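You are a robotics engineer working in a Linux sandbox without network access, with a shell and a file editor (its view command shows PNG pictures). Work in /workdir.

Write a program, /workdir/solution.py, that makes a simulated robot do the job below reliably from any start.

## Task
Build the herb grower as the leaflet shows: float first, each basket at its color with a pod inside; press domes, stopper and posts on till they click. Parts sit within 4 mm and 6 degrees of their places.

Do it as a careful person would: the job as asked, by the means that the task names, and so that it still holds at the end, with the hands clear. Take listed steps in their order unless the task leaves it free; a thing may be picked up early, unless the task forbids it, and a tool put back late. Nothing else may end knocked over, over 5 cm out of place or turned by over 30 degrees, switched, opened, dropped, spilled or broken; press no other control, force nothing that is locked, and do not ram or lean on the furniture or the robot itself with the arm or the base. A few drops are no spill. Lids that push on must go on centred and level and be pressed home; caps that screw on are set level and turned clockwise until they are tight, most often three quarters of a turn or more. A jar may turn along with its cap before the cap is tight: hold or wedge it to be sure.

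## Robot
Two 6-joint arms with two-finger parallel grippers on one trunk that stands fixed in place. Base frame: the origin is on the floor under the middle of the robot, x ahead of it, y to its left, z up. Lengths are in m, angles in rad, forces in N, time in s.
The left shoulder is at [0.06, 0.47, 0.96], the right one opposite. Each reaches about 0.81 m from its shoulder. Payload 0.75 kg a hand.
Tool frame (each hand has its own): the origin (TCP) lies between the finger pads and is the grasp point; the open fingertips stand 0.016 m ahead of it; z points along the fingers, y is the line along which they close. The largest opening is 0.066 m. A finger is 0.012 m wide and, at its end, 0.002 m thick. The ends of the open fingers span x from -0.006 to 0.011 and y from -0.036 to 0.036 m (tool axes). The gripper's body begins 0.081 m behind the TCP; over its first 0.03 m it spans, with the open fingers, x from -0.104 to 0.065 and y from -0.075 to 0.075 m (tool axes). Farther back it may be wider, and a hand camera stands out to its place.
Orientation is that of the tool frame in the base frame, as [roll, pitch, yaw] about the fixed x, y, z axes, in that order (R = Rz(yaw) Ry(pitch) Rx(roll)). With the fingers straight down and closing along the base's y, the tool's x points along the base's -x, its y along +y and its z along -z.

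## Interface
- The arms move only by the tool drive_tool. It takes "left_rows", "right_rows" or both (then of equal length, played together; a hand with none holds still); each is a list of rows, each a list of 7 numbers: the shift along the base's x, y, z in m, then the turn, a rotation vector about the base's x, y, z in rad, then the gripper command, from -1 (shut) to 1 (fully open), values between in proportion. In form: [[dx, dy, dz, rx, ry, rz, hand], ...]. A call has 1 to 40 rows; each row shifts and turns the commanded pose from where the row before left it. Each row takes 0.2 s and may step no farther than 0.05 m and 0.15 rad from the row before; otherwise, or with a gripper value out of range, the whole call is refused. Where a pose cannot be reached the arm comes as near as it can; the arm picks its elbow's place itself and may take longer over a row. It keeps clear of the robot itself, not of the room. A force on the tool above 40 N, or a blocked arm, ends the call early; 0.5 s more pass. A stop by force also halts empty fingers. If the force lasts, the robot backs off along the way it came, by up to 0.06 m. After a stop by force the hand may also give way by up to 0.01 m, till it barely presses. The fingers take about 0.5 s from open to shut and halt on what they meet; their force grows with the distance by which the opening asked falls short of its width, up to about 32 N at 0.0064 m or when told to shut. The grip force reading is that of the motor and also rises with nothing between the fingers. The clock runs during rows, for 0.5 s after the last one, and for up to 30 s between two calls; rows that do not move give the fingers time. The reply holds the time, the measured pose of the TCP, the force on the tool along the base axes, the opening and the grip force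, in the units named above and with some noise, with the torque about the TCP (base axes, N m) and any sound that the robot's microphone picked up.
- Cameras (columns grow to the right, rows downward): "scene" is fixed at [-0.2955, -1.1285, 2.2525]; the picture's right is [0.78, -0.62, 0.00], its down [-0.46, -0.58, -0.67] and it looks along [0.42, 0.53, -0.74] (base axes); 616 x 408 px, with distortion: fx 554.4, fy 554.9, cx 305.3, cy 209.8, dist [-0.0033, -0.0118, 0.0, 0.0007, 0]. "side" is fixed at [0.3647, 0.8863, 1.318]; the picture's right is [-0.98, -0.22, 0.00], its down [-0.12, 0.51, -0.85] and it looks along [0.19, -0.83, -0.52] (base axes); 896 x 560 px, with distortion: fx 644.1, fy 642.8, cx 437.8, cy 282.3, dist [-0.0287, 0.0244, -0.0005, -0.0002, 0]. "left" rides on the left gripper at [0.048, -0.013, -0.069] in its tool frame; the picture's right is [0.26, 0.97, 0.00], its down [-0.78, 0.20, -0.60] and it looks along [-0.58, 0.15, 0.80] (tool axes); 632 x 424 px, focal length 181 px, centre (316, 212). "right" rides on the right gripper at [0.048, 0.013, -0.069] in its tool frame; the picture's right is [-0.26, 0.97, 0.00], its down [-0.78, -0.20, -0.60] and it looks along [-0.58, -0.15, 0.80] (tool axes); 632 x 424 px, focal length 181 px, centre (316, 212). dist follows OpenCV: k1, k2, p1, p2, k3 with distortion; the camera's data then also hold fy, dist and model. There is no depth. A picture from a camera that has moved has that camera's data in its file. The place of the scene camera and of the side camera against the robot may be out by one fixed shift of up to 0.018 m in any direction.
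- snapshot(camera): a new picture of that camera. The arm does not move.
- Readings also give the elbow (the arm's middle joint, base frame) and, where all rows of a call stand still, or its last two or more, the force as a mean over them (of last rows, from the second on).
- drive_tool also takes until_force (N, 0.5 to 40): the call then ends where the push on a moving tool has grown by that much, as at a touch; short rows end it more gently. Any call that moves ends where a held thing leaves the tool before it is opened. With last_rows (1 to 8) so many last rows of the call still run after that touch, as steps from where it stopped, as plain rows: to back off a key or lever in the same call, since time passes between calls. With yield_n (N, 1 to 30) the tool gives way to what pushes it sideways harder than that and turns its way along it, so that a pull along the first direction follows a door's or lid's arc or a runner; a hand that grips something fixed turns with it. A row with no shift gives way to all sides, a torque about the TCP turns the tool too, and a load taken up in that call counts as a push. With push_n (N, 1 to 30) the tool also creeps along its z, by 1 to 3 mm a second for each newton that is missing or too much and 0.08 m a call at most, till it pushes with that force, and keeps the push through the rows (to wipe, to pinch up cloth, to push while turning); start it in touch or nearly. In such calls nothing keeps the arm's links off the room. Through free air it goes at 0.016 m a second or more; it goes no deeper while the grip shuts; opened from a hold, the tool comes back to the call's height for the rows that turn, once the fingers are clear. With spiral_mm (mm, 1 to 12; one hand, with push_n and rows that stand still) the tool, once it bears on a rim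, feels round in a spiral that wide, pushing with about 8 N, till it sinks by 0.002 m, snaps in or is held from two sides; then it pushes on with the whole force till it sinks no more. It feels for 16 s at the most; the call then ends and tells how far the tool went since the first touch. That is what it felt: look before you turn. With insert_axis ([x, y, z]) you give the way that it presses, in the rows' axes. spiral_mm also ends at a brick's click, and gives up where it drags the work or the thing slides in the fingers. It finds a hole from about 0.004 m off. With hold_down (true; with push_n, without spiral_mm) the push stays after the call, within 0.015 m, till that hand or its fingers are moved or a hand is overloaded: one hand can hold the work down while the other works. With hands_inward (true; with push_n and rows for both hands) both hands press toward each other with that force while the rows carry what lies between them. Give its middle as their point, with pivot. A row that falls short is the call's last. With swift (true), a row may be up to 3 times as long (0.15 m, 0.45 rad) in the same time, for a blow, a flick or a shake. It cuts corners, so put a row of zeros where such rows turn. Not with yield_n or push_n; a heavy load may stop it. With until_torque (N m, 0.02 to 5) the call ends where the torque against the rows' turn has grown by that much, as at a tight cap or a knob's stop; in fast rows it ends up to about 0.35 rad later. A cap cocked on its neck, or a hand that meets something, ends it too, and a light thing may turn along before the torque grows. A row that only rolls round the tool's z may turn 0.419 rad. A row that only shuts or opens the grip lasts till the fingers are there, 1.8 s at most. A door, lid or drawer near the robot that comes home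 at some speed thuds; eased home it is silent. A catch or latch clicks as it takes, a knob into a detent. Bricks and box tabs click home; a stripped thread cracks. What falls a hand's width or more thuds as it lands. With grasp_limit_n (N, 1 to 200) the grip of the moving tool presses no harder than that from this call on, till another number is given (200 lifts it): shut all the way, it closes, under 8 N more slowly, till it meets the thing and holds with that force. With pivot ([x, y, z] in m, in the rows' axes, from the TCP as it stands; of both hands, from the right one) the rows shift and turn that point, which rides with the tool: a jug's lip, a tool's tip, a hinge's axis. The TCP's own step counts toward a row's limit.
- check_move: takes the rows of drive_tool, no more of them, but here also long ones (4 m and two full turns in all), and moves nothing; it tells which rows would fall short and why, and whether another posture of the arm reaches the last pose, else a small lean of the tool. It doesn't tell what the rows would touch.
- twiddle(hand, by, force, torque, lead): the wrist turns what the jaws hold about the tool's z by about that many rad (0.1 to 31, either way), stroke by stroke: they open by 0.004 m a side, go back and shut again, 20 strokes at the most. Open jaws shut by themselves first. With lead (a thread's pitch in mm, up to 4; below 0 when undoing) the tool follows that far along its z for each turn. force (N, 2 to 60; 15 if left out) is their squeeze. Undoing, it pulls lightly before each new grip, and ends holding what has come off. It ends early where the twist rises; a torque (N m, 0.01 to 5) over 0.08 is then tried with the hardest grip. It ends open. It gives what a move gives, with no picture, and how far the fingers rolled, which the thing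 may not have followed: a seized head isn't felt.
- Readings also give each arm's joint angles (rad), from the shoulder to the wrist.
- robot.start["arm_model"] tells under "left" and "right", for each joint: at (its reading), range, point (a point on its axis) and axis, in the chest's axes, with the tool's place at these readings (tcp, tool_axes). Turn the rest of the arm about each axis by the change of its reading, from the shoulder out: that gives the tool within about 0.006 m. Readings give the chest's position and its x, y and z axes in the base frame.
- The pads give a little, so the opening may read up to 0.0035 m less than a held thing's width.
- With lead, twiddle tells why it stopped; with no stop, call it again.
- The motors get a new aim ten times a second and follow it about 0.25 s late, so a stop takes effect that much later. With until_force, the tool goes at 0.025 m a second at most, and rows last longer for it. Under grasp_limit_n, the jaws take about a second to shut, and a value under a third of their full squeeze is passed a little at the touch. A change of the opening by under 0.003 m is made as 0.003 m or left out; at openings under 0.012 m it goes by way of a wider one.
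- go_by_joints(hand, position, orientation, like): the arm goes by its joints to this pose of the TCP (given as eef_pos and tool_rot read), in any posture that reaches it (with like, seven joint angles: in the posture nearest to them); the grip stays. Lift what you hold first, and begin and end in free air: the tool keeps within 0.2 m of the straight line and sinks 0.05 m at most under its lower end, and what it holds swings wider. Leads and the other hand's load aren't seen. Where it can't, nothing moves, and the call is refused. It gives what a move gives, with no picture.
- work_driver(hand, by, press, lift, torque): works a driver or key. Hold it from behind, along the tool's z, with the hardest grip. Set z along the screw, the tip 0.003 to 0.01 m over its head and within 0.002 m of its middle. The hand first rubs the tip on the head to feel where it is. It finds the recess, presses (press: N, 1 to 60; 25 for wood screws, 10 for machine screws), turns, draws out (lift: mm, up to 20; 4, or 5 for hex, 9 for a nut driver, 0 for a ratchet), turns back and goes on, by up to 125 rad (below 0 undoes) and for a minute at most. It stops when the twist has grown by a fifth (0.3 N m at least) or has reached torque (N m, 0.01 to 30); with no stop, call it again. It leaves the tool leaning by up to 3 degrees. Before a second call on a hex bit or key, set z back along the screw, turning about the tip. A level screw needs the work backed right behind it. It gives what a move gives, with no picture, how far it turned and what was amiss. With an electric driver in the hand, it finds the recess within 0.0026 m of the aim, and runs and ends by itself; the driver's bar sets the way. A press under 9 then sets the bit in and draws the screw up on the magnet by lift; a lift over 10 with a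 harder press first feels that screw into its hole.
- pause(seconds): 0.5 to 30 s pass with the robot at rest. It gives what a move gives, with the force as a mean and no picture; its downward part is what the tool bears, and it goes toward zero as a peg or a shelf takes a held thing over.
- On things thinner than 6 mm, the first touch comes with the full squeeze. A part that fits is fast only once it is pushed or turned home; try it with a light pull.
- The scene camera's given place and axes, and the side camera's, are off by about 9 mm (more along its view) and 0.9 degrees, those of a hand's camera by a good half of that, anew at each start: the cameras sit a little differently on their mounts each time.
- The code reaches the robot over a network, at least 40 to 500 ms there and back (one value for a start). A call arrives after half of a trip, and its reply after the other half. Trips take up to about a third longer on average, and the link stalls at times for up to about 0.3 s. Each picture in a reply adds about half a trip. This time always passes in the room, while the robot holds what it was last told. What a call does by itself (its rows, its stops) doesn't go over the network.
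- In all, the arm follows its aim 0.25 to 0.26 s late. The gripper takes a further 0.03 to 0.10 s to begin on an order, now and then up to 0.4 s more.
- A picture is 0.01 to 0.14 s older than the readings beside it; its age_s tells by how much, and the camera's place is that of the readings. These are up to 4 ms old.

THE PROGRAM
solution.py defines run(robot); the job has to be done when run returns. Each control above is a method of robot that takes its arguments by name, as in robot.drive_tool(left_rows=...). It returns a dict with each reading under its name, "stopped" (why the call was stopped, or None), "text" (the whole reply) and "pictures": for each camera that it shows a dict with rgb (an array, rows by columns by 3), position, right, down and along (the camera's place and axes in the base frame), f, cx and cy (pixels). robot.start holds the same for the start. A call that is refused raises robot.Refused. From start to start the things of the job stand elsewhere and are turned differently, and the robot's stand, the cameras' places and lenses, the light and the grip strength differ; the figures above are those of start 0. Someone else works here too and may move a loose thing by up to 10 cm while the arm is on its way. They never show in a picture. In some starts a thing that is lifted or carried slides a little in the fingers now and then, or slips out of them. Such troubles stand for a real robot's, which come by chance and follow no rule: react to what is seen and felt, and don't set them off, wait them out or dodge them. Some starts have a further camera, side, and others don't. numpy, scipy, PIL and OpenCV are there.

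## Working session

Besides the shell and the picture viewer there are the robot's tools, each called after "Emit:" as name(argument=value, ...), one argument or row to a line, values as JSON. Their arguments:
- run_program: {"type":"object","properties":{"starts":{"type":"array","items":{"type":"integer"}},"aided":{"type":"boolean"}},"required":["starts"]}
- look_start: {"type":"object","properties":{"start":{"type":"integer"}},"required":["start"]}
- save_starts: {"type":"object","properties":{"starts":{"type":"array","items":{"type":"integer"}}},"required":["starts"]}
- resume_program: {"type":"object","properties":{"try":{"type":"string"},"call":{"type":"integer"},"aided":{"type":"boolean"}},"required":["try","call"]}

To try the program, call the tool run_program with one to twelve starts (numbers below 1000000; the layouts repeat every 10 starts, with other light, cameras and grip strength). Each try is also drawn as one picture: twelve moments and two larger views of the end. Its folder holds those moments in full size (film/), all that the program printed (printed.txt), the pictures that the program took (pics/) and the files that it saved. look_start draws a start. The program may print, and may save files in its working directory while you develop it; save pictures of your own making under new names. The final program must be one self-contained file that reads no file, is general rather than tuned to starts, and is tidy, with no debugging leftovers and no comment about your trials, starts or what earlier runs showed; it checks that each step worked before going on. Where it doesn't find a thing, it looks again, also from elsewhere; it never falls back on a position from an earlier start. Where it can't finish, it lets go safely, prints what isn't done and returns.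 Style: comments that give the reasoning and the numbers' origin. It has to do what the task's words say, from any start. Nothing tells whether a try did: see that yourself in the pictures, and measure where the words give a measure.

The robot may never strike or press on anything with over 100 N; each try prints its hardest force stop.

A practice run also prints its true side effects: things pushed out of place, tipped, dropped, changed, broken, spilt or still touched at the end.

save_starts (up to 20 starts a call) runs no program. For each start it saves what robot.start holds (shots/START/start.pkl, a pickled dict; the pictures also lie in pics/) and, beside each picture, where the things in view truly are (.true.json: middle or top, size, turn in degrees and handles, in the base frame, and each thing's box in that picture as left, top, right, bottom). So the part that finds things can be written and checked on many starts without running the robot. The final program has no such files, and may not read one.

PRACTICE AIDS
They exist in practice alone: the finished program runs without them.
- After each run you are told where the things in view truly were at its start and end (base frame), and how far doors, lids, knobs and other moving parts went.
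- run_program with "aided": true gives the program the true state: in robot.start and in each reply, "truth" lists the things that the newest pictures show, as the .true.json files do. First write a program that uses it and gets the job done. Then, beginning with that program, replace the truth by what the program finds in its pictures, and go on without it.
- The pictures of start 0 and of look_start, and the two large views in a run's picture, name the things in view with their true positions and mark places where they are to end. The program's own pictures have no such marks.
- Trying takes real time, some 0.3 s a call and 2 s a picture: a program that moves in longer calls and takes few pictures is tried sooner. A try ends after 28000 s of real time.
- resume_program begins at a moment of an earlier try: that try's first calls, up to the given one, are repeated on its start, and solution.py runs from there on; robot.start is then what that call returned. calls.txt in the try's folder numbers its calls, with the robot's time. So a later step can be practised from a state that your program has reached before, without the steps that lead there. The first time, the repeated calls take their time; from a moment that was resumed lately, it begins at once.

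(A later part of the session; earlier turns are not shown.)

```bash
cd /workdir && cat src/j_job.py
```

```text
# ---------------------------------------------------------------- the job

COLOURS = ("green", "purple", "yellow", "red")
REACH = 0.737               # from the shoulder to fingertips on the table, tilted by 45 degrees


class Job:
    def __init__(self, robot):
        self.arms = [Arm(robot, "left"), Arm(robot, "right")]
        self.room = Room()
        self.eyes, self.planner = Eyes(self.room, self.arms), Planner(self.room, self.arms)
        self.hands = Hands(self.room, self.eyes)
        self.trough, self.deck = Thing("trough", TROUGH, ["white"]), Thing("deck", DECK, ["bamboo"])
        self.lamp, self.float = Thing("lamp bar", LAMP, ["white"]), Thing("float", FLOAT, ["cork", "orange"])
        self.stopper = Thing("stopper", STOPPER, ["blue"])
        self.baskets = [Thing(f"{colour} basket", BASKET, [colour]) for colour in COLOURS]
        self.pods = [Thing("pod", POD, ["peat"]) for _ in COLOURS]
        self.domes = [Thing("dome", DOME, ["clear"]) for _ in COLOURS]
        self.posts = [Thing("post", POST) for _ in SOCKETS]
        self.trays = [Thing("small tray", SMALL_TRAY, ["grey", "clear"]), Thing("large tray", LARGE_TRAY, ["grey", "clear", "bamboo"])]
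        self.leaflet = Thing("leaflet", LEAFLET, ["white"])
        self.sockets = [Seat("socket", self.trays[1:], (*socket, PLATE), 17.5, 10) for socket in SOCKETS]
        self.ears = [Seat("post", [self.trough], (x, 0, EAR_TOP - POST_PIN), POST_PIN, 10, clicks=True) for x in (-EAR_X, EAR_X)]
        self.room.stands = self.sockets + self.ears
        self.left_to_do, self.drags = ["everything"], 0

    def take_stock(self):
        """Calibrates the arms and finds all things, the large and plain ones first."""
        eyes, room, views = self.eyes, self.room, []
        for arm in self.arms:
            self.hands.rise(arm, max(1.04 - arm.tcp[2], 0.005))
        kinds = [[thing] for thing in (self.leaflet, self.trough, self.deck, self.lamp, *self.baskets, self.float, self.stopper)]
        kinds += [self.pods, self.trays[:1], self.domes, self.trays[1:], self.posts]
        for _ in range(3):
            views += eyes.survey()
            firmness = calibrate(self.arms, views)
            for k, alike in enumerate(kinds):
                if k == 0 or alike and alike[0].shape is DOME:
                    for arm in self.arms:
                        arm.paints = paints_of([view for view in views if view.arm is arm], self.trays[0])
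                kinds[k] = alike and eyes.locate(alike, self.places_for(alike, views), views)
            if not any(kinds):
                break
        else:
            raise Trouble("these are nowhere to be seen: " + ", ".join(thing.name for alike in kinds for thing in alike))
        recalibrate(self.arms, views, [thing for thing in room.things if thing is not self.leaflet], firmness)
        say('recalibrated', np.array([arm.errors for arm in self.arms]) * 1000)  #dev
        for thing in room.things:
            thing.pose = levelled(thing)
        room.table, room.work = np.mean([tray.pose[2, 3] for tray in self.trays]), [self.trough]
        # The lamp bar looks the same either way round; it is taken to lie as the deck beside it does.
        if self.lamp.pose[:3, 0] @ self.deck.pose[:3, 0] < 0:
            self.lamp.pose = self.lamp.pose @ pose(R=turn(2, np.pi))
        order = eyes.label_colours(self.deck, views, COLOURS)
        self.baskets = [self.baskets[COLOURS.index(colour)] for colour in order]
        note('stock', views[-1], [], room)  #dev

    def places_for(self, alike, views):
        """The large tray is mostly covered and the posts have no colour, so what they are next to leads to them."""
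        shape, tray = alike[0].shape, self.trays[1]
        if shape is LEAFLET:
            return leaflet_guesses(views, self.room.table)
        if shape is POST:
            return [] if tray.pose is None else [socket.pose for socket in self.sockets]
        if shape is LARGE_TRAY:
            return [] if self.deck.pose is None else [self.deck.pose @ pose([0, -0.062, -0.020])]
        return self.eyes.candidates(alike[0], views, *WORK_PLACE, len(alike) + (2 if shape.round else 4))

    def stages(self):
        """The leaflet's steps: for each seat the parts that fit it."""
        trough, deck = [self.trough], [self.deck]
        return [[(Seat("float", trough, (*STEM_HOLE, FLOOR), 34, 7), [self.float])],
                [(Seat("deck", trough, (0, 0, RIM), 28, 4), deck)],
                [(Seat(basket.name, deck, (*hole, PLATE - FLANGE), FLANGE, 6), [basket])
                 for basket, hole in zip(self.baskets, BASKET_HOLES)],
                [(Seat(f"pod in the {basket.name}", [basket], (0, 0, 3), 29, 7, slides=26), self.pods) for basket in self.baskets],
                [(Seat(f"dome on the {basket.name}", [basket], (0, 0, COLLAR), 12, 5, clicks=True), self.domes)
                 for basket in self.baskets],
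                [(Seat("stopper", deck, (*FILL_HOLE, PLATE - PLUG), PLUG, 5.5, clicks=True), [self.stopper])],
                [(ear, self.posts) for ear in self.ears],
                [(Seat("lamp bar", self.posts, (0, 0, POST_SHOULDER), 16.5, 5.5), [self.lamp])]]

    def nearest_arm(self, thing):
        return min(self.arms, key=lambda arm: norm(arm.shoulder - thing.middle) + 0.3 * norm(arm.tcp - thing.middle))

    def place_trough(self):
        """Drags the trough nearer if the deck, a post or the lamp bar would hardly reach it."""
        pin = EAR_TOP - POST_PIN
        loads = [(self.deck, (0, 0, RIM)), (self.lamp, (0, 0, pin + POST_SHOULDER))]
        loads += [(post, (x, 0, pin)) for post, x in zip(self.posts, (-EAR_X, EAR_X))]
        while not self.trough.views:
            self.eyes.inspect(self.trough, self.nearest_arm(self.trough))
            goal = self.planner.better_place(self.trough, [(thing, pose(np.array(point) * MM)) for thing, point in loads])
            if goal is not None and self.drags < 4:
                self.drags, self.trough.views = self.drags + 1, []
                self.hands.drag(self.trough, self.planner.wall_pinch(self.trough, goal), goal)

    def recover(self, thing):
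        """After a mishap the part is looked at anew, and also for whether it has left the hand."""
        thing.views = []
        for arm in self.arms:
            if arm.held:
                arm.ease()
                if arm.opening < 2 * MM:
                    arm.held, thing.askew, thing.rested = None, False, False
                    thing.pose = thing.shape.resting(thing.middle * [1, 1, 0] + self.room.table * UP)
                    self.hands.rise(arm, 0.03)

    def fetch(self, basket):
        """Rolls a basket nearer that lies too far off to be gripped. The float, held by its stem, serves
        as a longer finger."""
        arm = min(self.arms, key=lambda arm: norm(arm.shoulder - basket.middle))
        for _ in range(16):
            holder = next((arm for arm in self.arms if arm.held), None)
            doubt = 0 if basket.views else 0.015
            if norm((basket.middle - arm.shoulder)[:2]) + doubt < REACH or abs(basket.pose[2, 2]) > 0.5:
                return
            try:
                if not holder:
                    self.place_trough()
                if not basket.views:
                    self.eyes.inspect(basket, holder or arm)
                elif not holder and not self.float.views:
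                    self.eyes.inspect(self.float, self.nearest_arm(self.float))
                else:
                    rolled, way = self.planner.rolling(basket, arm)
                    move = self.planner.next_move(self.float, way[0])
                    say('fetch', move.arm.name, bool(holder), move.last, move.cost)  #dev
                    if not holder:
                        self.hands.pick(self.float, move)
                    elif move.last:
                        self.hands.roll(basket, move, rolled, way)
                    else:
                        self.hands.set_down(holder, move.tool, holder.hold)
            except Trouble as trouble:
                say('TROUBLE', trouble)  #dev
                self.recover(self.float)

    def advance(self, thing, seat):
        """One step of the part's way to its seat."""
        holder = next((arm for arm in self.arms if arm.held is thing), None)
        anchor = self.eyes.anchor
        if holder and not anchor.views and not thing.shape.round:
            self.hands.put_back(holder)         # a long part hides too much to search with it in hand
        elif not anchor.views and anchor is self.trough and not holder:
            self.place_trough()
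        elif not anchor.views:
            self.eyes.inspect(anchor, holder or self.nearest_arm(anchor))
        elif holder:
            try:
                move = self.planner.next_move(thing, seat.release)
            except Trouble:
                self.hands.put_back(holder)
                raise
            say('place', thing.name, move.arm.name, move.last, move.cost)  #dev
            self.hands.insert(move, seat) if move.last else self.hands.set_down(holder, move.tool, holder.hold)
        elif not thing.views:
            self.eyes.inspect(thing, self.nearest_arm(thing))
        elif seat.holds(thing):
            self.room.work.append(thing)
        else:
            move = self.planner.pick(thing, seat.release)
            say('pick', thing.name, move.arm.name, move.cost)  #dev
            # A long part will hide its seat, so that is measured first.
            unseen = [base for base in seat.bases if move.last and not thing.shape.round and not base.seen_by(move.arm)]
            if unseen:
                (self.eyes.inspect if unseen[0] is anchor else self.eyes.measure)(unseen[0], move.arm)
            elif not thing.seen_by(move.arm):
                self.eyes.inspect(thing, move.arm)
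            else:
                self.hands.pick(thing, move)

    def secure(self, thing, seat):
        """Presses on a part till it clicks. One that sits well and has stood three hard presses is in."""
        if not self.eyes.anchor.views:
            self.eyes.inspect(self.eyes.anchor, self.nearest_arm(thing))
        move, clicks = self.planner.pushing(thing), [arm.clicks for arm in self.arms]
        if thing.shape is POST:
            self.eyes.measure(thing, move.arm)
            pressed = bool(thing.views) and seat.holds(thing) and self.hands.drive_in(thing, seat, self.planner.pushing(thing))
        else:
            pressed = self.hands.poke(thing, seat, move)
        thing.clicked, thing.presses = clicks != [arm.clicks for arm in self.arms], thing.presses + pressed
        if thing.clicked:
            thing.askew = False
        elif pressed and thing.presses >= 3 and not thing.askew:
            print(f"The {seat.name} sits in its place, but no click was heard.")
        else:
            self.room.work.remove(thing)
            raise Trouble(f"the {thing.name} does not click")

    def mount(self, thing, seat):
        steps = iter(range(80))
        for patience in reversed(range(10)):
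            try:
                while thing not in self.room.work:
                    if next(steps, None) is None:
                        raise Trouble(f"the {thing.name} does not get to its place")
                    self.advance(thing, seat)
                if seat.clicks and not thing.clicked:
                    self.secure(thing, seat)
                return
            except Trouble as trouble:
                say('TROUBLE', trouble)  #dev
                self.recover(thing)
                if not patience:
                    raise

    def centre_lamp(self):
        """The posts have over 4 mm of play at their tops. The deck sits within 1.5 mm of the trough's
        middle and is measured to 0.7 mm, so the bar has to be within 1.8 mm of the deck's."""
        for _ in range(4):
            off = (self.deck.middle - self.lamp.middle) * [1, 1, 0]
            say('lamp off', off * 1000)  #dev
            if norm(off) < 1.8 * MM:
                return
            move = self.planner.next_move(self.lamp, self.lamp.pose)
            with contextlib.suppress(Trouble):
                self.hands.drag(self.lamp, move, shifted(self.lamp.pose, off))
            self.eyes.measure(self.lamp, move.arm)

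    def build(self):
        self.take_stock()
        stages = self.stages()
        stages = [stages[k] for k in globals().get('ONLY', range(8))]  #dev
        self.left_to_do = [seat.name for stage in stages for seat, _ in stage]
        for basket in self.baskets:
            self.fetch(basket)
        for stage in stages:
            while stage:
                # Standing parts go first and near ones before far ones: that makes room round the others.
                seat, thing = min(((seat, thing) for seat, parts in stage for thing in parts if thing not in self.room.work),
                                  key=lambda pair: (lean_of(pair[1].pose) > 0.5) + norm(self.nearest_arm(pair[1]).shoulder - pair[1].middle))
                say('=====', seat.name)  #dev
                if thing.shape is LAMP and (self.posts[1].middle - self.posts[0].middle) @ self.trough.pose[:3, 0] < 0:
                    self.posts.reverse()
                self.mount(thing, seat)
                stage[:] = [entry for entry in stage if entry[0] is not seat]
                self.left_to_do.remove(seat.name)
        self.centre_lamp()

    def clear_away(self):
        for arm in sorted(self.arms, key=lambda arm: not arm.held):
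            try:
                if arm.held:
                    self.hands.put_away(arm)
                self.eyes.park(arm)
            except Trouble as trouble:
                print(f"The {arm.name} hand stays where it is: {trouble}.")


def run(robot):
    robot = Log(robot)  #dev
    job = Job(robot)
    try:
        job.build()
    except Trouble as trouble:
        print(f"Stopped because {trouble}. Not done: {', '.join(job.left_to_do)}.")
    job.clear_away()
```

```bash
cd /workdir && cat src/a_head.py src/b_arm.py src/c_parts.py
```

```text
"""Builds the herb grower: float, deck, baskets, pods, domes, stopper, posts and lamp bar.

Lengths are in metres and angles in radians; a pose is a 4 x 4 matrix in the base frame.
"""
import contextlib
import copy
import functools
import itertools
import re

import cv2
import numpy as np
from scipy.linalg import block_diag
from scipy.ndimage import map_coordinates
from scipy.sparse import coo_matrix
from scipy.sparse.csgraph import connected_components
from scipy.spatial import ConvexHull
from scipy.spatial.transform import Rotation

MM = 1e-3
DEG = np.pi / 180
UP = np.array([0.0, 0.0, 1.0])


class Trouble(Exception):
    """A step that did not work; the caller looks again and tries once more."""


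# ---------------------------------------------------------------- geometry

def turn(axis, angle):
    """Rotation matrices about axis 0, 1 or 2, for an angle or an array of angles."""
    angle = np.asarray(angle, float)
    i, j = (axis + 1) % 3, (axis + 2) % 3
    R = np.zeros(angle.shape + (3, 3))
    R[..., axis, axis] = 1
    R[..., i, i] = R[..., j, j] = np.cos(angle)
    R[..., j, i] = np.sin(angle)
    R[..., i, j] = -R[..., j, i]
    return R


def pose(position=(0, 0, 0), R=np.eye(3)):
    position, R = np.asarray(position, float), np.asarray(R, float)
    T = np.zeros(np.broadcast_shapes(position.shape[:-1], R.shape[:-2]) + (4, 4))
    T[..., :3, :3], T[..., :3, 3], T[..., 3, 3] = R, position, 1
    return T


def inverse(T):
    R = np.swapaxes(T[..., :3, :3], -1, -2)
    return pose(-(R @ T[..., :3, 3:])[..., 0], R)


def carry(T, points):
    """Points of a frame (n x 3) in the axes that its pose, or each of its poses, is given in."""
    return np.asarray(points, float) @ np.swapaxes(T[..., :3, :3], -1, -2) + T[..., None, :3, 3]


def place(T, point):
    return T[..., :3, :3] @ np.asarray(point, float) + T[..., :3, 3]


def shifted(T, shift):
    return pose(T[..., :3, 3] + shift, T[..., :3, :3])


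def spin(vector):
    return Rotation.from_rotvec(vector).as_matrix()


def spin_of(R):
    return Rotation.from_matrix(R).as_rotvec()


def nudged(T, step):
    """The pose shifted by step[:3] and turned about its own origin by step[3:]."""
    return pose(T[..., :3, 3] + step[..., :3], spin(step[..., 3:]) @ T[..., :3, :3])


def gap(A, B):
    """The step that takes pose A to pose B."""
    R = B[..., :3, :3] @ np.swapaxes(A[..., :3, :3], -1, -2)
    return np.concatenate([B[..., :3, 3] - A[..., :3, 3], spin_of(R)], -1)


def norm(v):
    return np.linalg.norm(v, axis=-1)


def unit(v):
    return v / np.maximum(norm(v), 1e-12)[..., None]


def heading_of(T):
    return np.arctan2(T[1, 0], T[0, 0])


def lean_of(T):
    """Angle between a frame's z and the vertical."""
    return np.arccos(np.clip(T[2, 2], -1, 1))


def tool_axes(heading, tilt):
    """Fingers down, closing level, with the camera looking toward the heading. A positive tilt
    swings the fingers forward, which lowers the camera and lengthens the reach."""
    return turn(2, heading) @ turn(1, np.pi - np.asarray(tilt))




# ---------------------------------------------------------------- the arms

# Link lengths as in robot.start["arm_model"]: upper arm (with its sideways kink), forearm, hand.
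UPPER_ARM = np.array([0.0595, 0.0, 0.300])
FOREARM, HAND = 0.300, 0.1997
# The model's joint ranges less a margin. The elbow stays bent and the wrist kinked, because a
# straight one turns a millimetre of command into a large swing of the joints.
JOINT_RANGE = np.array([[-2.0, 2.0], [-1.7, 1.222], [0.50, 2.9], [-1.5, 1.5], [0.22, 2.12], [-2.97, 2.97]])
# The joints are position servos with dry friction. Their stiffness is in N m/rad; the rest is from
# moving them to and fro in free air: the lead (rad) by which a command must run ahead before a joint
# follows, and how that lead and the joint's sag grow with each N m of the arm's own weight.
STIFFNESS = np.array([43.0, 200.0, 230.0, 10.4, 37.0, 10.4])
LEAD = np.array([2.6, 4.3, 7.7, 2.2, 2.8, 3.0]) * 1e-3
LEAD_PER_TORQUE = np.array([0, 1.25, 0, 0, 0, 0]) * 1e-3
SAG_PER_TORQUE = np.array([0, 2.6, 2.0, 7.0, 5.0, 0]) * 1e-3
FULL_OPENING = 0.066


class Arm:
    """One arm. All poses and joint angles that pass in and out of this class are the true ones,
    that is the readings corrected by the calibration."""

    def __init__(self, robot, name):
        self.robot, self.name = robot, name
        self.side = s = 1 if name == "left" else -1
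        self.stated_shoulder = np.add(robot.start["arm_model"][name]["point"][1], robot.start["chest position"])
        self.stated_mount = pose([0.04775, -0.01266 * s, -0.06938], Rotation.from_matrix(np.transpose(
            [[0.2561 * s, 0.9666, 0], [-0.7761, 0.2056 * s, -0.5962], [-0.5763, 0.1528 * s, 0.8028]])).as_matrix())
        self.errors = np.zeros(15)              # what the calibration finds; see ARM_ERRORS
        self.picture, self.camera_shifts = robot.start["pictures"][name], []
        self.paints = None                      # the paints as its camera sees them
        self.grip = 1.0
        # The thing in the hand; its pose in the tool frame, by the latest picture and as it was
        # taken; the move that took it.
        self.held, self.hold, self.first_hold, self.took = None, None, None, None
        self.clicks = 0                         # how many have been heard
        self.take_reading(robot.start)
        self.lose_command()

    # -- kinematics

    @property
    def shoulder(self):
        return self.stated_shoulder + self.errors[12:]

    def links(self, q):
        """Tool pose, and a point on and the direction of each joint's axis."""
        q = np.asarray(q, float)
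        s = -self.side              # the left arm is the right one's mirror image
        waist = turn(2, s * q[..., 0])
        upper = waist @ turn(1, q[..., 1])
        fore = upper @ turn(1, q[..., 2])
        rolled = fore @ turn(2, s * q[..., 3])
        hand = rolled @ turn(1, q[..., 4]) @ turn(2, s * q[..., 5])
        elbow = self.shoulder + upper @ UPPER_ARM
        wrist = elbow + FOREARM * fore[..., 2]
        shoulder = np.broadcast_to(self.shoulder, wrist.shape)
        points = np.stack([shoulder, shoulder, elbow, wrist, wrist, wrist], -2)
        axes = np.stack([s * waist[..., 2], waist[..., 1], waist[..., 1],
                         s * fore[..., 2], rolled[..., 1], s * hand[..., 2]], -2)
        return pose(wrist + HAND * hand[..., 2], hand), points, axes

    def fk(self, q):
        return self.links(q)[0]

    def ik(self, T):
        """Joint angles for tool poses, elbow up; beyond reach the elbow comes out straight."""
        s = -self.side
        wrist = T[..., :3, 3] - HAND * T[..., :3, 2] - self.shoulder
        upper, kink = norm(UPPER_ARM), np.arctan2(UPPER_ARM[0], UPPER_ARM[2])
        bend = np.arccos(np.clip(((wrist ** 2).sum(-1) - upper ** 2 - FOREARM ** 2) / (2 * upper * FOREARM), -1, 1))
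        azimuth = np.arctan2(wrist[..., 1], wrist[..., 0])
        lift = (np.arctan2(norm(wrist[..., :2]), wrist[..., 2])
                - np.arctan2(FOREARM * np.sin(bend), upper + FOREARM * np.cos(bend)))
        M = np.swapaxes(turn(2, azimuth) @ turn(1, lift + bend), -1, -2) @ T[..., :3, :3]
        return np.stack([s * azimuth, lift - kink, bend + kink, s * np.arctan2(M[..., 1, 2], M[..., 0, 2]),
                         np.arccos(np.clip(M[..., 2, 2], -1, 1)), s * np.arctan2(M[..., 2, 1], -M[..., 2, 0])], -1)

    def slack(self, q):
        """How far joint angles stay inside their ranges; below 0 they are out of reach."""
        read = q - self.errors[:6]
        return np.minimum(read - JOINT_RANGE[:, 0], JOINT_RANGE[:, 1] - read).min(-1)

    def camera_at(self, read, errors):
        """The hand camera's pose at these joint readings if the arm had these errors."""
        T = self.fk(read + errors[..., :6]) @ nudged(self.stated_mount, errors[..., 6:12])
        return shifted(T, errors[..., 12:] - self.errors[12:])

    def give(self, q, force, at=(0, 0, 0)):
        """How far the joints yield to a force on a point of the tool frame."""
        T, points, axes = self.links(q)
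        return (np.cross(place(T, at)[..., None, :] - points, force[..., None, :]) * axes).sum(-1) / STIFFNESS

    def rest(self, q):
        """How far beyond its command each joint comes to rest, and by how much more or less through friction."""
        T, points, axes = self.links(q)
        elbow, wrist = points[..., 2, :], points[..., 3, :]
        torque = 0
        for joint, middle, weight in ((1, (self.shoulder + elbow) / 2, 7.8), (2, (elbow + wrist) / 2, 7.8),
                                      (5, place(T, [0, 0, -0.11]), 8.8)):
            moment = (np.cross(middle[..., None, :] - points, -weight * UP) * axes).sum(-1)
            torque = torque + moment * (np.arange(6) <= joint)
        load = self.give(q, -self.held.shape.weight * UP) if self.held else 0
        return SAG_PER_TORQUE * torque + load, LEAD + LEAD_PER_TORQUE * np.abs(torque)

    # -- readings

    def take_reading(self, reply):
        self.reply = reply
        # The position reading is finer than the joints', the joints' turn finer than the angles'.
        joints = np.delete(reply[self.name + "_joint angles"], 2)
        self.read = self.ik(pose(reply[self.name + "_eef_pos"] + self.errors[12:], self.fk(joints)[:3, :3]))
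        self.opening = reply[self.name + "_grip_width"]
        if self.held:
            self.held.pose = self.tool @ self.hold

    @property
    def q(self):
        return self.read + self.errors[:6]

    @property
    def tool(self):
        return self.fk(self.q)

    @property
    def tcp(self):
        return self.tool[:3, 3]

    def listen(self, reply):
        self.clicks += bool(re.search("heard:.*(snap|click)", reply["text"]))
        return reply

    def look(self):
        self.picture = picture = self.listen(self.robot.snapshot(camera=self.name))["pictures"][self.name]
        axes = Rotation.from_matrix(np.transpose([picture["right"], picture["down"], picture["along"]])).as_matrix()
        stated = pose(picture["position"], axes) @ inverse(self.stated_mount)
        # The camera's stated place is the freshest reading there is, but for a fixed shift.
        self.camera_shifts.append(stated[:3, 3] - self.reply[self.name + "_eef_pos"])
        return View(self, picture, self.ik(shifted(stated, self.errors[12:] - np.median(self.camera_shifts, 0))))

    def imagine(self, T):
        """The view from another tool pose, to tell what it would show; its pixels mean nothing."""
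        return View(self, self.picture, self.ik(T) - self.errors[:6])

    # -- commands

    def lose_command(self):
        """Rows count from the robot's last command, which it does not tell. At first and after a
        stop it is only known to be near the tool; the next moves show where."""
        self.command = self.read - self.rest(self.read)[0]
        self.command_variance = 20.0            # in units of one move's own scatter, squared
        self.drag = np.zeros(6)                 # which way each joint was last pulled, -1 to 1

    def send(self, commands, grip=None, **options):
        """Plays joint commands, one a row, with a new grip from the second row on. Returns the text
        of what ended the call early, if anything."""
        poses = [self.fk(self.command)]
        for T in self.fk(commands):
            last = poses[-1]
            step = gap(last, T)
            pieces = int(max(norm(step[:3]) / 0.048, norm(step[3:]) / 0.145)) + 1
            poses += [nudged(last, step * k / pieces) for k in range(1, pieces + 1)]
        poses = np.array(poses)
        rows = np.c_[gap(poses[:-1], poses[1:]).round(7), np.full(len(poses) - 1, self.grip)]
        if grip is not None:
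            rows[1:, 6] = self.grip = grip
        self.command = commands[-1]
        for part in np.array_split(rows, (len(rows) + 39) // 40):
            reply = self.listen(self.robot.drive_tool(**{self.name + "_rows": part.tolist()}, **options))
            self.take_reading(reply)
            if reply["stopped"] or "out of reach" in reply["text"]:
                self.lose_command()
                return reply["stopped"] or "out of reach"
        return None

    def paced(self, start, path, pace):
        """A path cut into rows of pace metres, easing in and out."""
        path = np.vstack([start, path])
        steps = gap(self.fk(path[:-1]), self.fk(path[1:]))
        length = np.r_[0, np.cumsum(np.maximum(norm(steps[:, :3]), 0.33 * norm(steps[:, 3:])) + 1e-9)]
        marks = [0.0]
        while marks[-1] < length[-1]:
            done = marks[-1]
            marks.append(done + min(pace, 5 * MM + 1.2 * done, 2 * MM + 0.55 * (length[-1] - done)))
        return np.transpose([np.interp(marks[1:], length, angles) for angles in path.T])

    def follow(self, *paths, pace=0.03, free=True, push=0):
        """Runs along paths of joint angles, each joint's command leading by its friction. In free air
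        the place where the arm comes to rest corrects the idea of where the command lies. push adds
        to the commands, to press."""
        rows = self.q[None]
        for path in paths:
            rows = np.vstack([rows, self.paced(rows[-1], path, pace)])
        rows = rows - self.errors[:6]
        # A joint turns round only for more than 1 mrad, which is about the noise of its reading.
        drags, turning = [], rows[0]
        for row in rows[1:]:
            moved = (np.abs(row - turning) > 1e-3) | ((row - turning) * self.drag > 0) & (np.abs(self.drag) == 1)
            self.drag = np.where(moved, np.sign(row - turning), self.drag)
            turning = np.where(moved, row, turning)
            drags.append(self.drag)
        sag, lead = self.rest(rows[1:])
        commands = rows[1:] - sag + lead * np.array(drags) + push
        start = self.read
        stop = self.send(np.vstack([commands, commands[-1]]))
        if free and not stop:
            # Only a joint that did move tells where its command is; one that stuck only bounds it.
            miss = self.read - rows[-1]
            slid = ((self.read - start) * self.drag > 1.5e-3) | (miss * self.drag < 0)
            beyond = miss - np.clip(miss, lead[-1] * (self.drag - 1), lead[-1] * (self.drag + 1))
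            gain = self.command_variance / (self.command_variance + 1)
            self.command = self.command + gain * np.where(slid, miss, beyond)
            self.command_variance = gain + 0.04
        return stop

    def line(self, target, start=None):
        """Joint angles along the straight way to a tool pose."""
        start = self.tool if start is None else start
        step = gap(start, target)
        count = int(max(norm(step[:3]) / 0.005, norm(step[3:]) / 0.03)) + 1
        return self.ik(nudged(start, step * np.linspace(0, 1, count + 1)[1:, None]))

    def swing(self, q, start=None):
        """Joint angles along the way that turns each joint evenly."""
        start = self.q if start is None else start
        return np.linspace(start, q, int(np.abs(q - start).max() / 0.025) + 2)[1:]

    def settle(self, target, within=1.0 * MM, tries=3):
        """Corrects the last millimetres to a pose in free air. Each move scatters by 0.7 mm."""
        for _ in range(tries):
            miss = gap(self.tool, target)
            if norm(miss[:2]) < within and abs(miss[2]) < 2 * within and norm(miss[3:]) < 12 * within:
                break
            self.follow(self.line(target), pace=0.008)

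    def press(self, over, force, at):
        """Bears down with a force, at a point of the tool frame, keeping over a pose. The joints'
        commands run ahead by just what that force bends them, so that nothing pushes sideways."""
        target = shifted(over, (self.tcp[2] - over[2, 3] - 1.5 * MM) * UP)
        return self.follow(self.line(target), pace=1 * MM, free=False, push=self.give(self.q, -force * UP, at))

    def ease(self, grip=None, **options):
        """Takes the joints' commands back to where friction alone holds the arm still."""
        self.drag = np.zeros(6)
        return self.send(np.tile(self.read - self.rest(self.read)[0], (4, 1)), grip, **options)

    def set_opening(self, width):
        self.ease(float(np.clip(2 * width / FULL_OPENING - 1, -1, 1)))

    def shut(self, force):
        self.ease(-1.0, grasp_limit_n=force)


# The kit and its two trays, as measured in close pictures. Weights are in N. Most feet have a
# 2 mm chamfer, so the lowest edge that shows lies that much above the support.
EAR_X, EAR_TOP, RIM, FLOOR, PLATE = 141, 50, 66, 6, 8
FLANGE, COLLAR, POST_PIN, POST_SHOULDER, PLUG = 43, 46, 18, 158, 8.5
CONE_TIP = -45.5            # where the line through a basket's foot and flange meets its axis
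STEM_HOLE, FILL_HOLE = (103, 22), (103, -22)
BASKET_HOLES = [(x, 8) for x in (-100, -48, 4, 56)]
LABELS = [(x, -34) for x, _ in BASKET_HOLES]
RACK_HOLES = [(x, -92) for x in (-114, -38, 38, 114)]
SOCKETS = [(-50, -105), (50, -105)]
TROUGH = Shape(Slab(2, RIM, rounded(260, 110, 11), rounded(249, 99, 6)),
               Turned(ring(35.5, 30, FLOOR, 40), *STEM_HOLE),
               *[Turned(ring(26.4, 10, 2, EAR_TOP), x) for x in (-EAR_X, EAR_X)],
               hidden=[Slab(0, FLOOR, rounded(256, 106, 9))],
               grasps=[pinch([x, y, RIM - 10], heading + flip, tilt, 10, 5.5, 24)
                       for x, y, heading in [(x, y, 0) for x in range(-100, 101, 25) for y in (-52.2, 52.2)]
                       + [(x, y, 90) for x in (-127.2, 127.2) for y in (-27, 27)]
                       for flip in (0, 180) for tilt in range(-40, 41, 10)])
# The deck is wider than the hand, so a finger goes into each of two neighbouring holes.
DECK = Shape(Slab(2, PLATE, rounded(260, 110, 11), circle(10.5, *STEM_HOLE), circle(23, *FILL_HOLE),
                  *[circle(34, *hole) for hole in BASKET_HOLES]),
             marks=[lines_at(rounded(45.5, 25.5, 0.1, *label), PLATE) for label in LABELS], weight=1.2, rests=[(0, 20)],
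             grasps=[pinch([x + 26, y, 4], heading, tilt, 11, 18.5, 19, ((x + 26) / 80) ** 2)
                     for x, y in BASKET_HOLES[:3] for heading in (-90, 90) for tilt in range(-40, 41, 10)])
LAMP = Shape(Slab(2, 14, rounded(310, 40, 11), circle(9.6, -EAR_X), circle(9.6, EAR_X)), weight=1.2, rests=[(0, 20)],
             grasps=[pinch([x, 0, 7], heading, tilt, 10, 40, 16, (x / 22) ** 2)
                     for x in range(-40, 41, 10) for heading in (0, 180) for tilt in range(-40, 41, 10)])
BASKET = Shape(Turned([(0, 0), (11.1, 0.7), (15.6, FLANGE), (21.4, FLANGE), (21.4, COLLAR), (17.4, COLLAR), (17.4, 58),
                       (14.2, 58), (13.3, FLANGE), (9, 3), (0, 3)]), rests=[(0, 8), (76, 2), (180, 2)],
               grasps=round_grasps(COLLAR + 2.5, 34.8, (FLANGE + 1.5, 42.8), (12, 26)), squeeze=12)
POD = Shape(Turned([(0, 0), (6.5, 0), (8.4, 2), (12.4, 46.5), (0, 47)]), marks=[lines_at(circle(6), 47.5)],
            rests=[(0, 6), (85, 4), (180, 4)], grasps=round_grasps(35, 24.5, (38, 24.5), (14, 20)), squeeze=6)
DOME = Shape(Turned([(0, 0), (20.1, 0)] + [(20.2 * np.cos(a), 13 + 20.2 * np.sin(a)) for a in np.arange(0, 90, 10) * DEG]
                    + [(0, 33.2)]), marks=[lines_at(circle(35.2), 0)], clear=True, rests=[(0, 6), (180, 4)],
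             grasps=round_grasps(3, 41), pushes=pushes_on(32), squeeze=30)
FLOAT = Shape(Turned([(0, 0), (11.5, 0), (13.5, 2), (13.5, 20.5), (3.7, 22.5), (3.7, 84), (0, 84)]), rests=[(0, 6), (90, 2)],
              grasps=round_grasps(66, 7.4, (45, 7.4), (11, 27)), squeeze=15)
STOPPER = Shape(Turned([(0, 0), (9.8, 0), (11.7, 2), (11.7, PLUG), (14.7, PLUG), (14.7, 21), (0, 22)]),
                rests=[(0, 4), (90, 2), (180, 4)], grasps=round_grasps(PLUG + 2, 29.4, (14, 29.4)), pushes=pushes_on(21.5))
# Tilted far back, the camera would look down the post and not see how it sits in the fingers.
POST = Shape(Turned([(0, 0), (4.3, 0), (4.3, POST_PIN), (7.4, POST_PIN), (7.4, POST_SHOULDER), (4.2, POST_SHOULDER),
                     (4.2, 172.5), (2.5, 174.5), (0, 174.5)]), weight=0.5, rests=[(0, 6), (90, 2)],
             grasps=round_grasps(110, 14.8, (100, 14.8), back=10), pushes=pushes_on(POST_SHOULDER + 2.5, 8.4))
LEAFLET = Shape(Slab(-2, 0, rounded(306, 422, 0.1, 153)))       # it stands at 61 degrees
SMALL_TRAY = Shape(Slab(0, 8, rounded(330, 250, 14)),
                   Slab(50, 54, rounded(310, 52, 0.1, 0, -92), *[circle(34, *hole) for hole in RACK_HOLES]),
                   *[Turned(ring(32, 21, 8, 22), x, -22) for x, _ in RACK_HOLES],
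                   hidden=[Slab(8, 50, rounded(6, 52, 0.1, x, -92)) for x in (-152, 152)])
LARGE_TRAY = Shape(Slab(0, 8, rounded(330, 250, 14)), *[Turned(ring(23, 11, 8, 25.5), *socket) for socket in SOCKETS],
                   hidden=[Slab(8, 20, rounded(8, 180, 0.1, x, 20)) for x in (-107, 107)])
```

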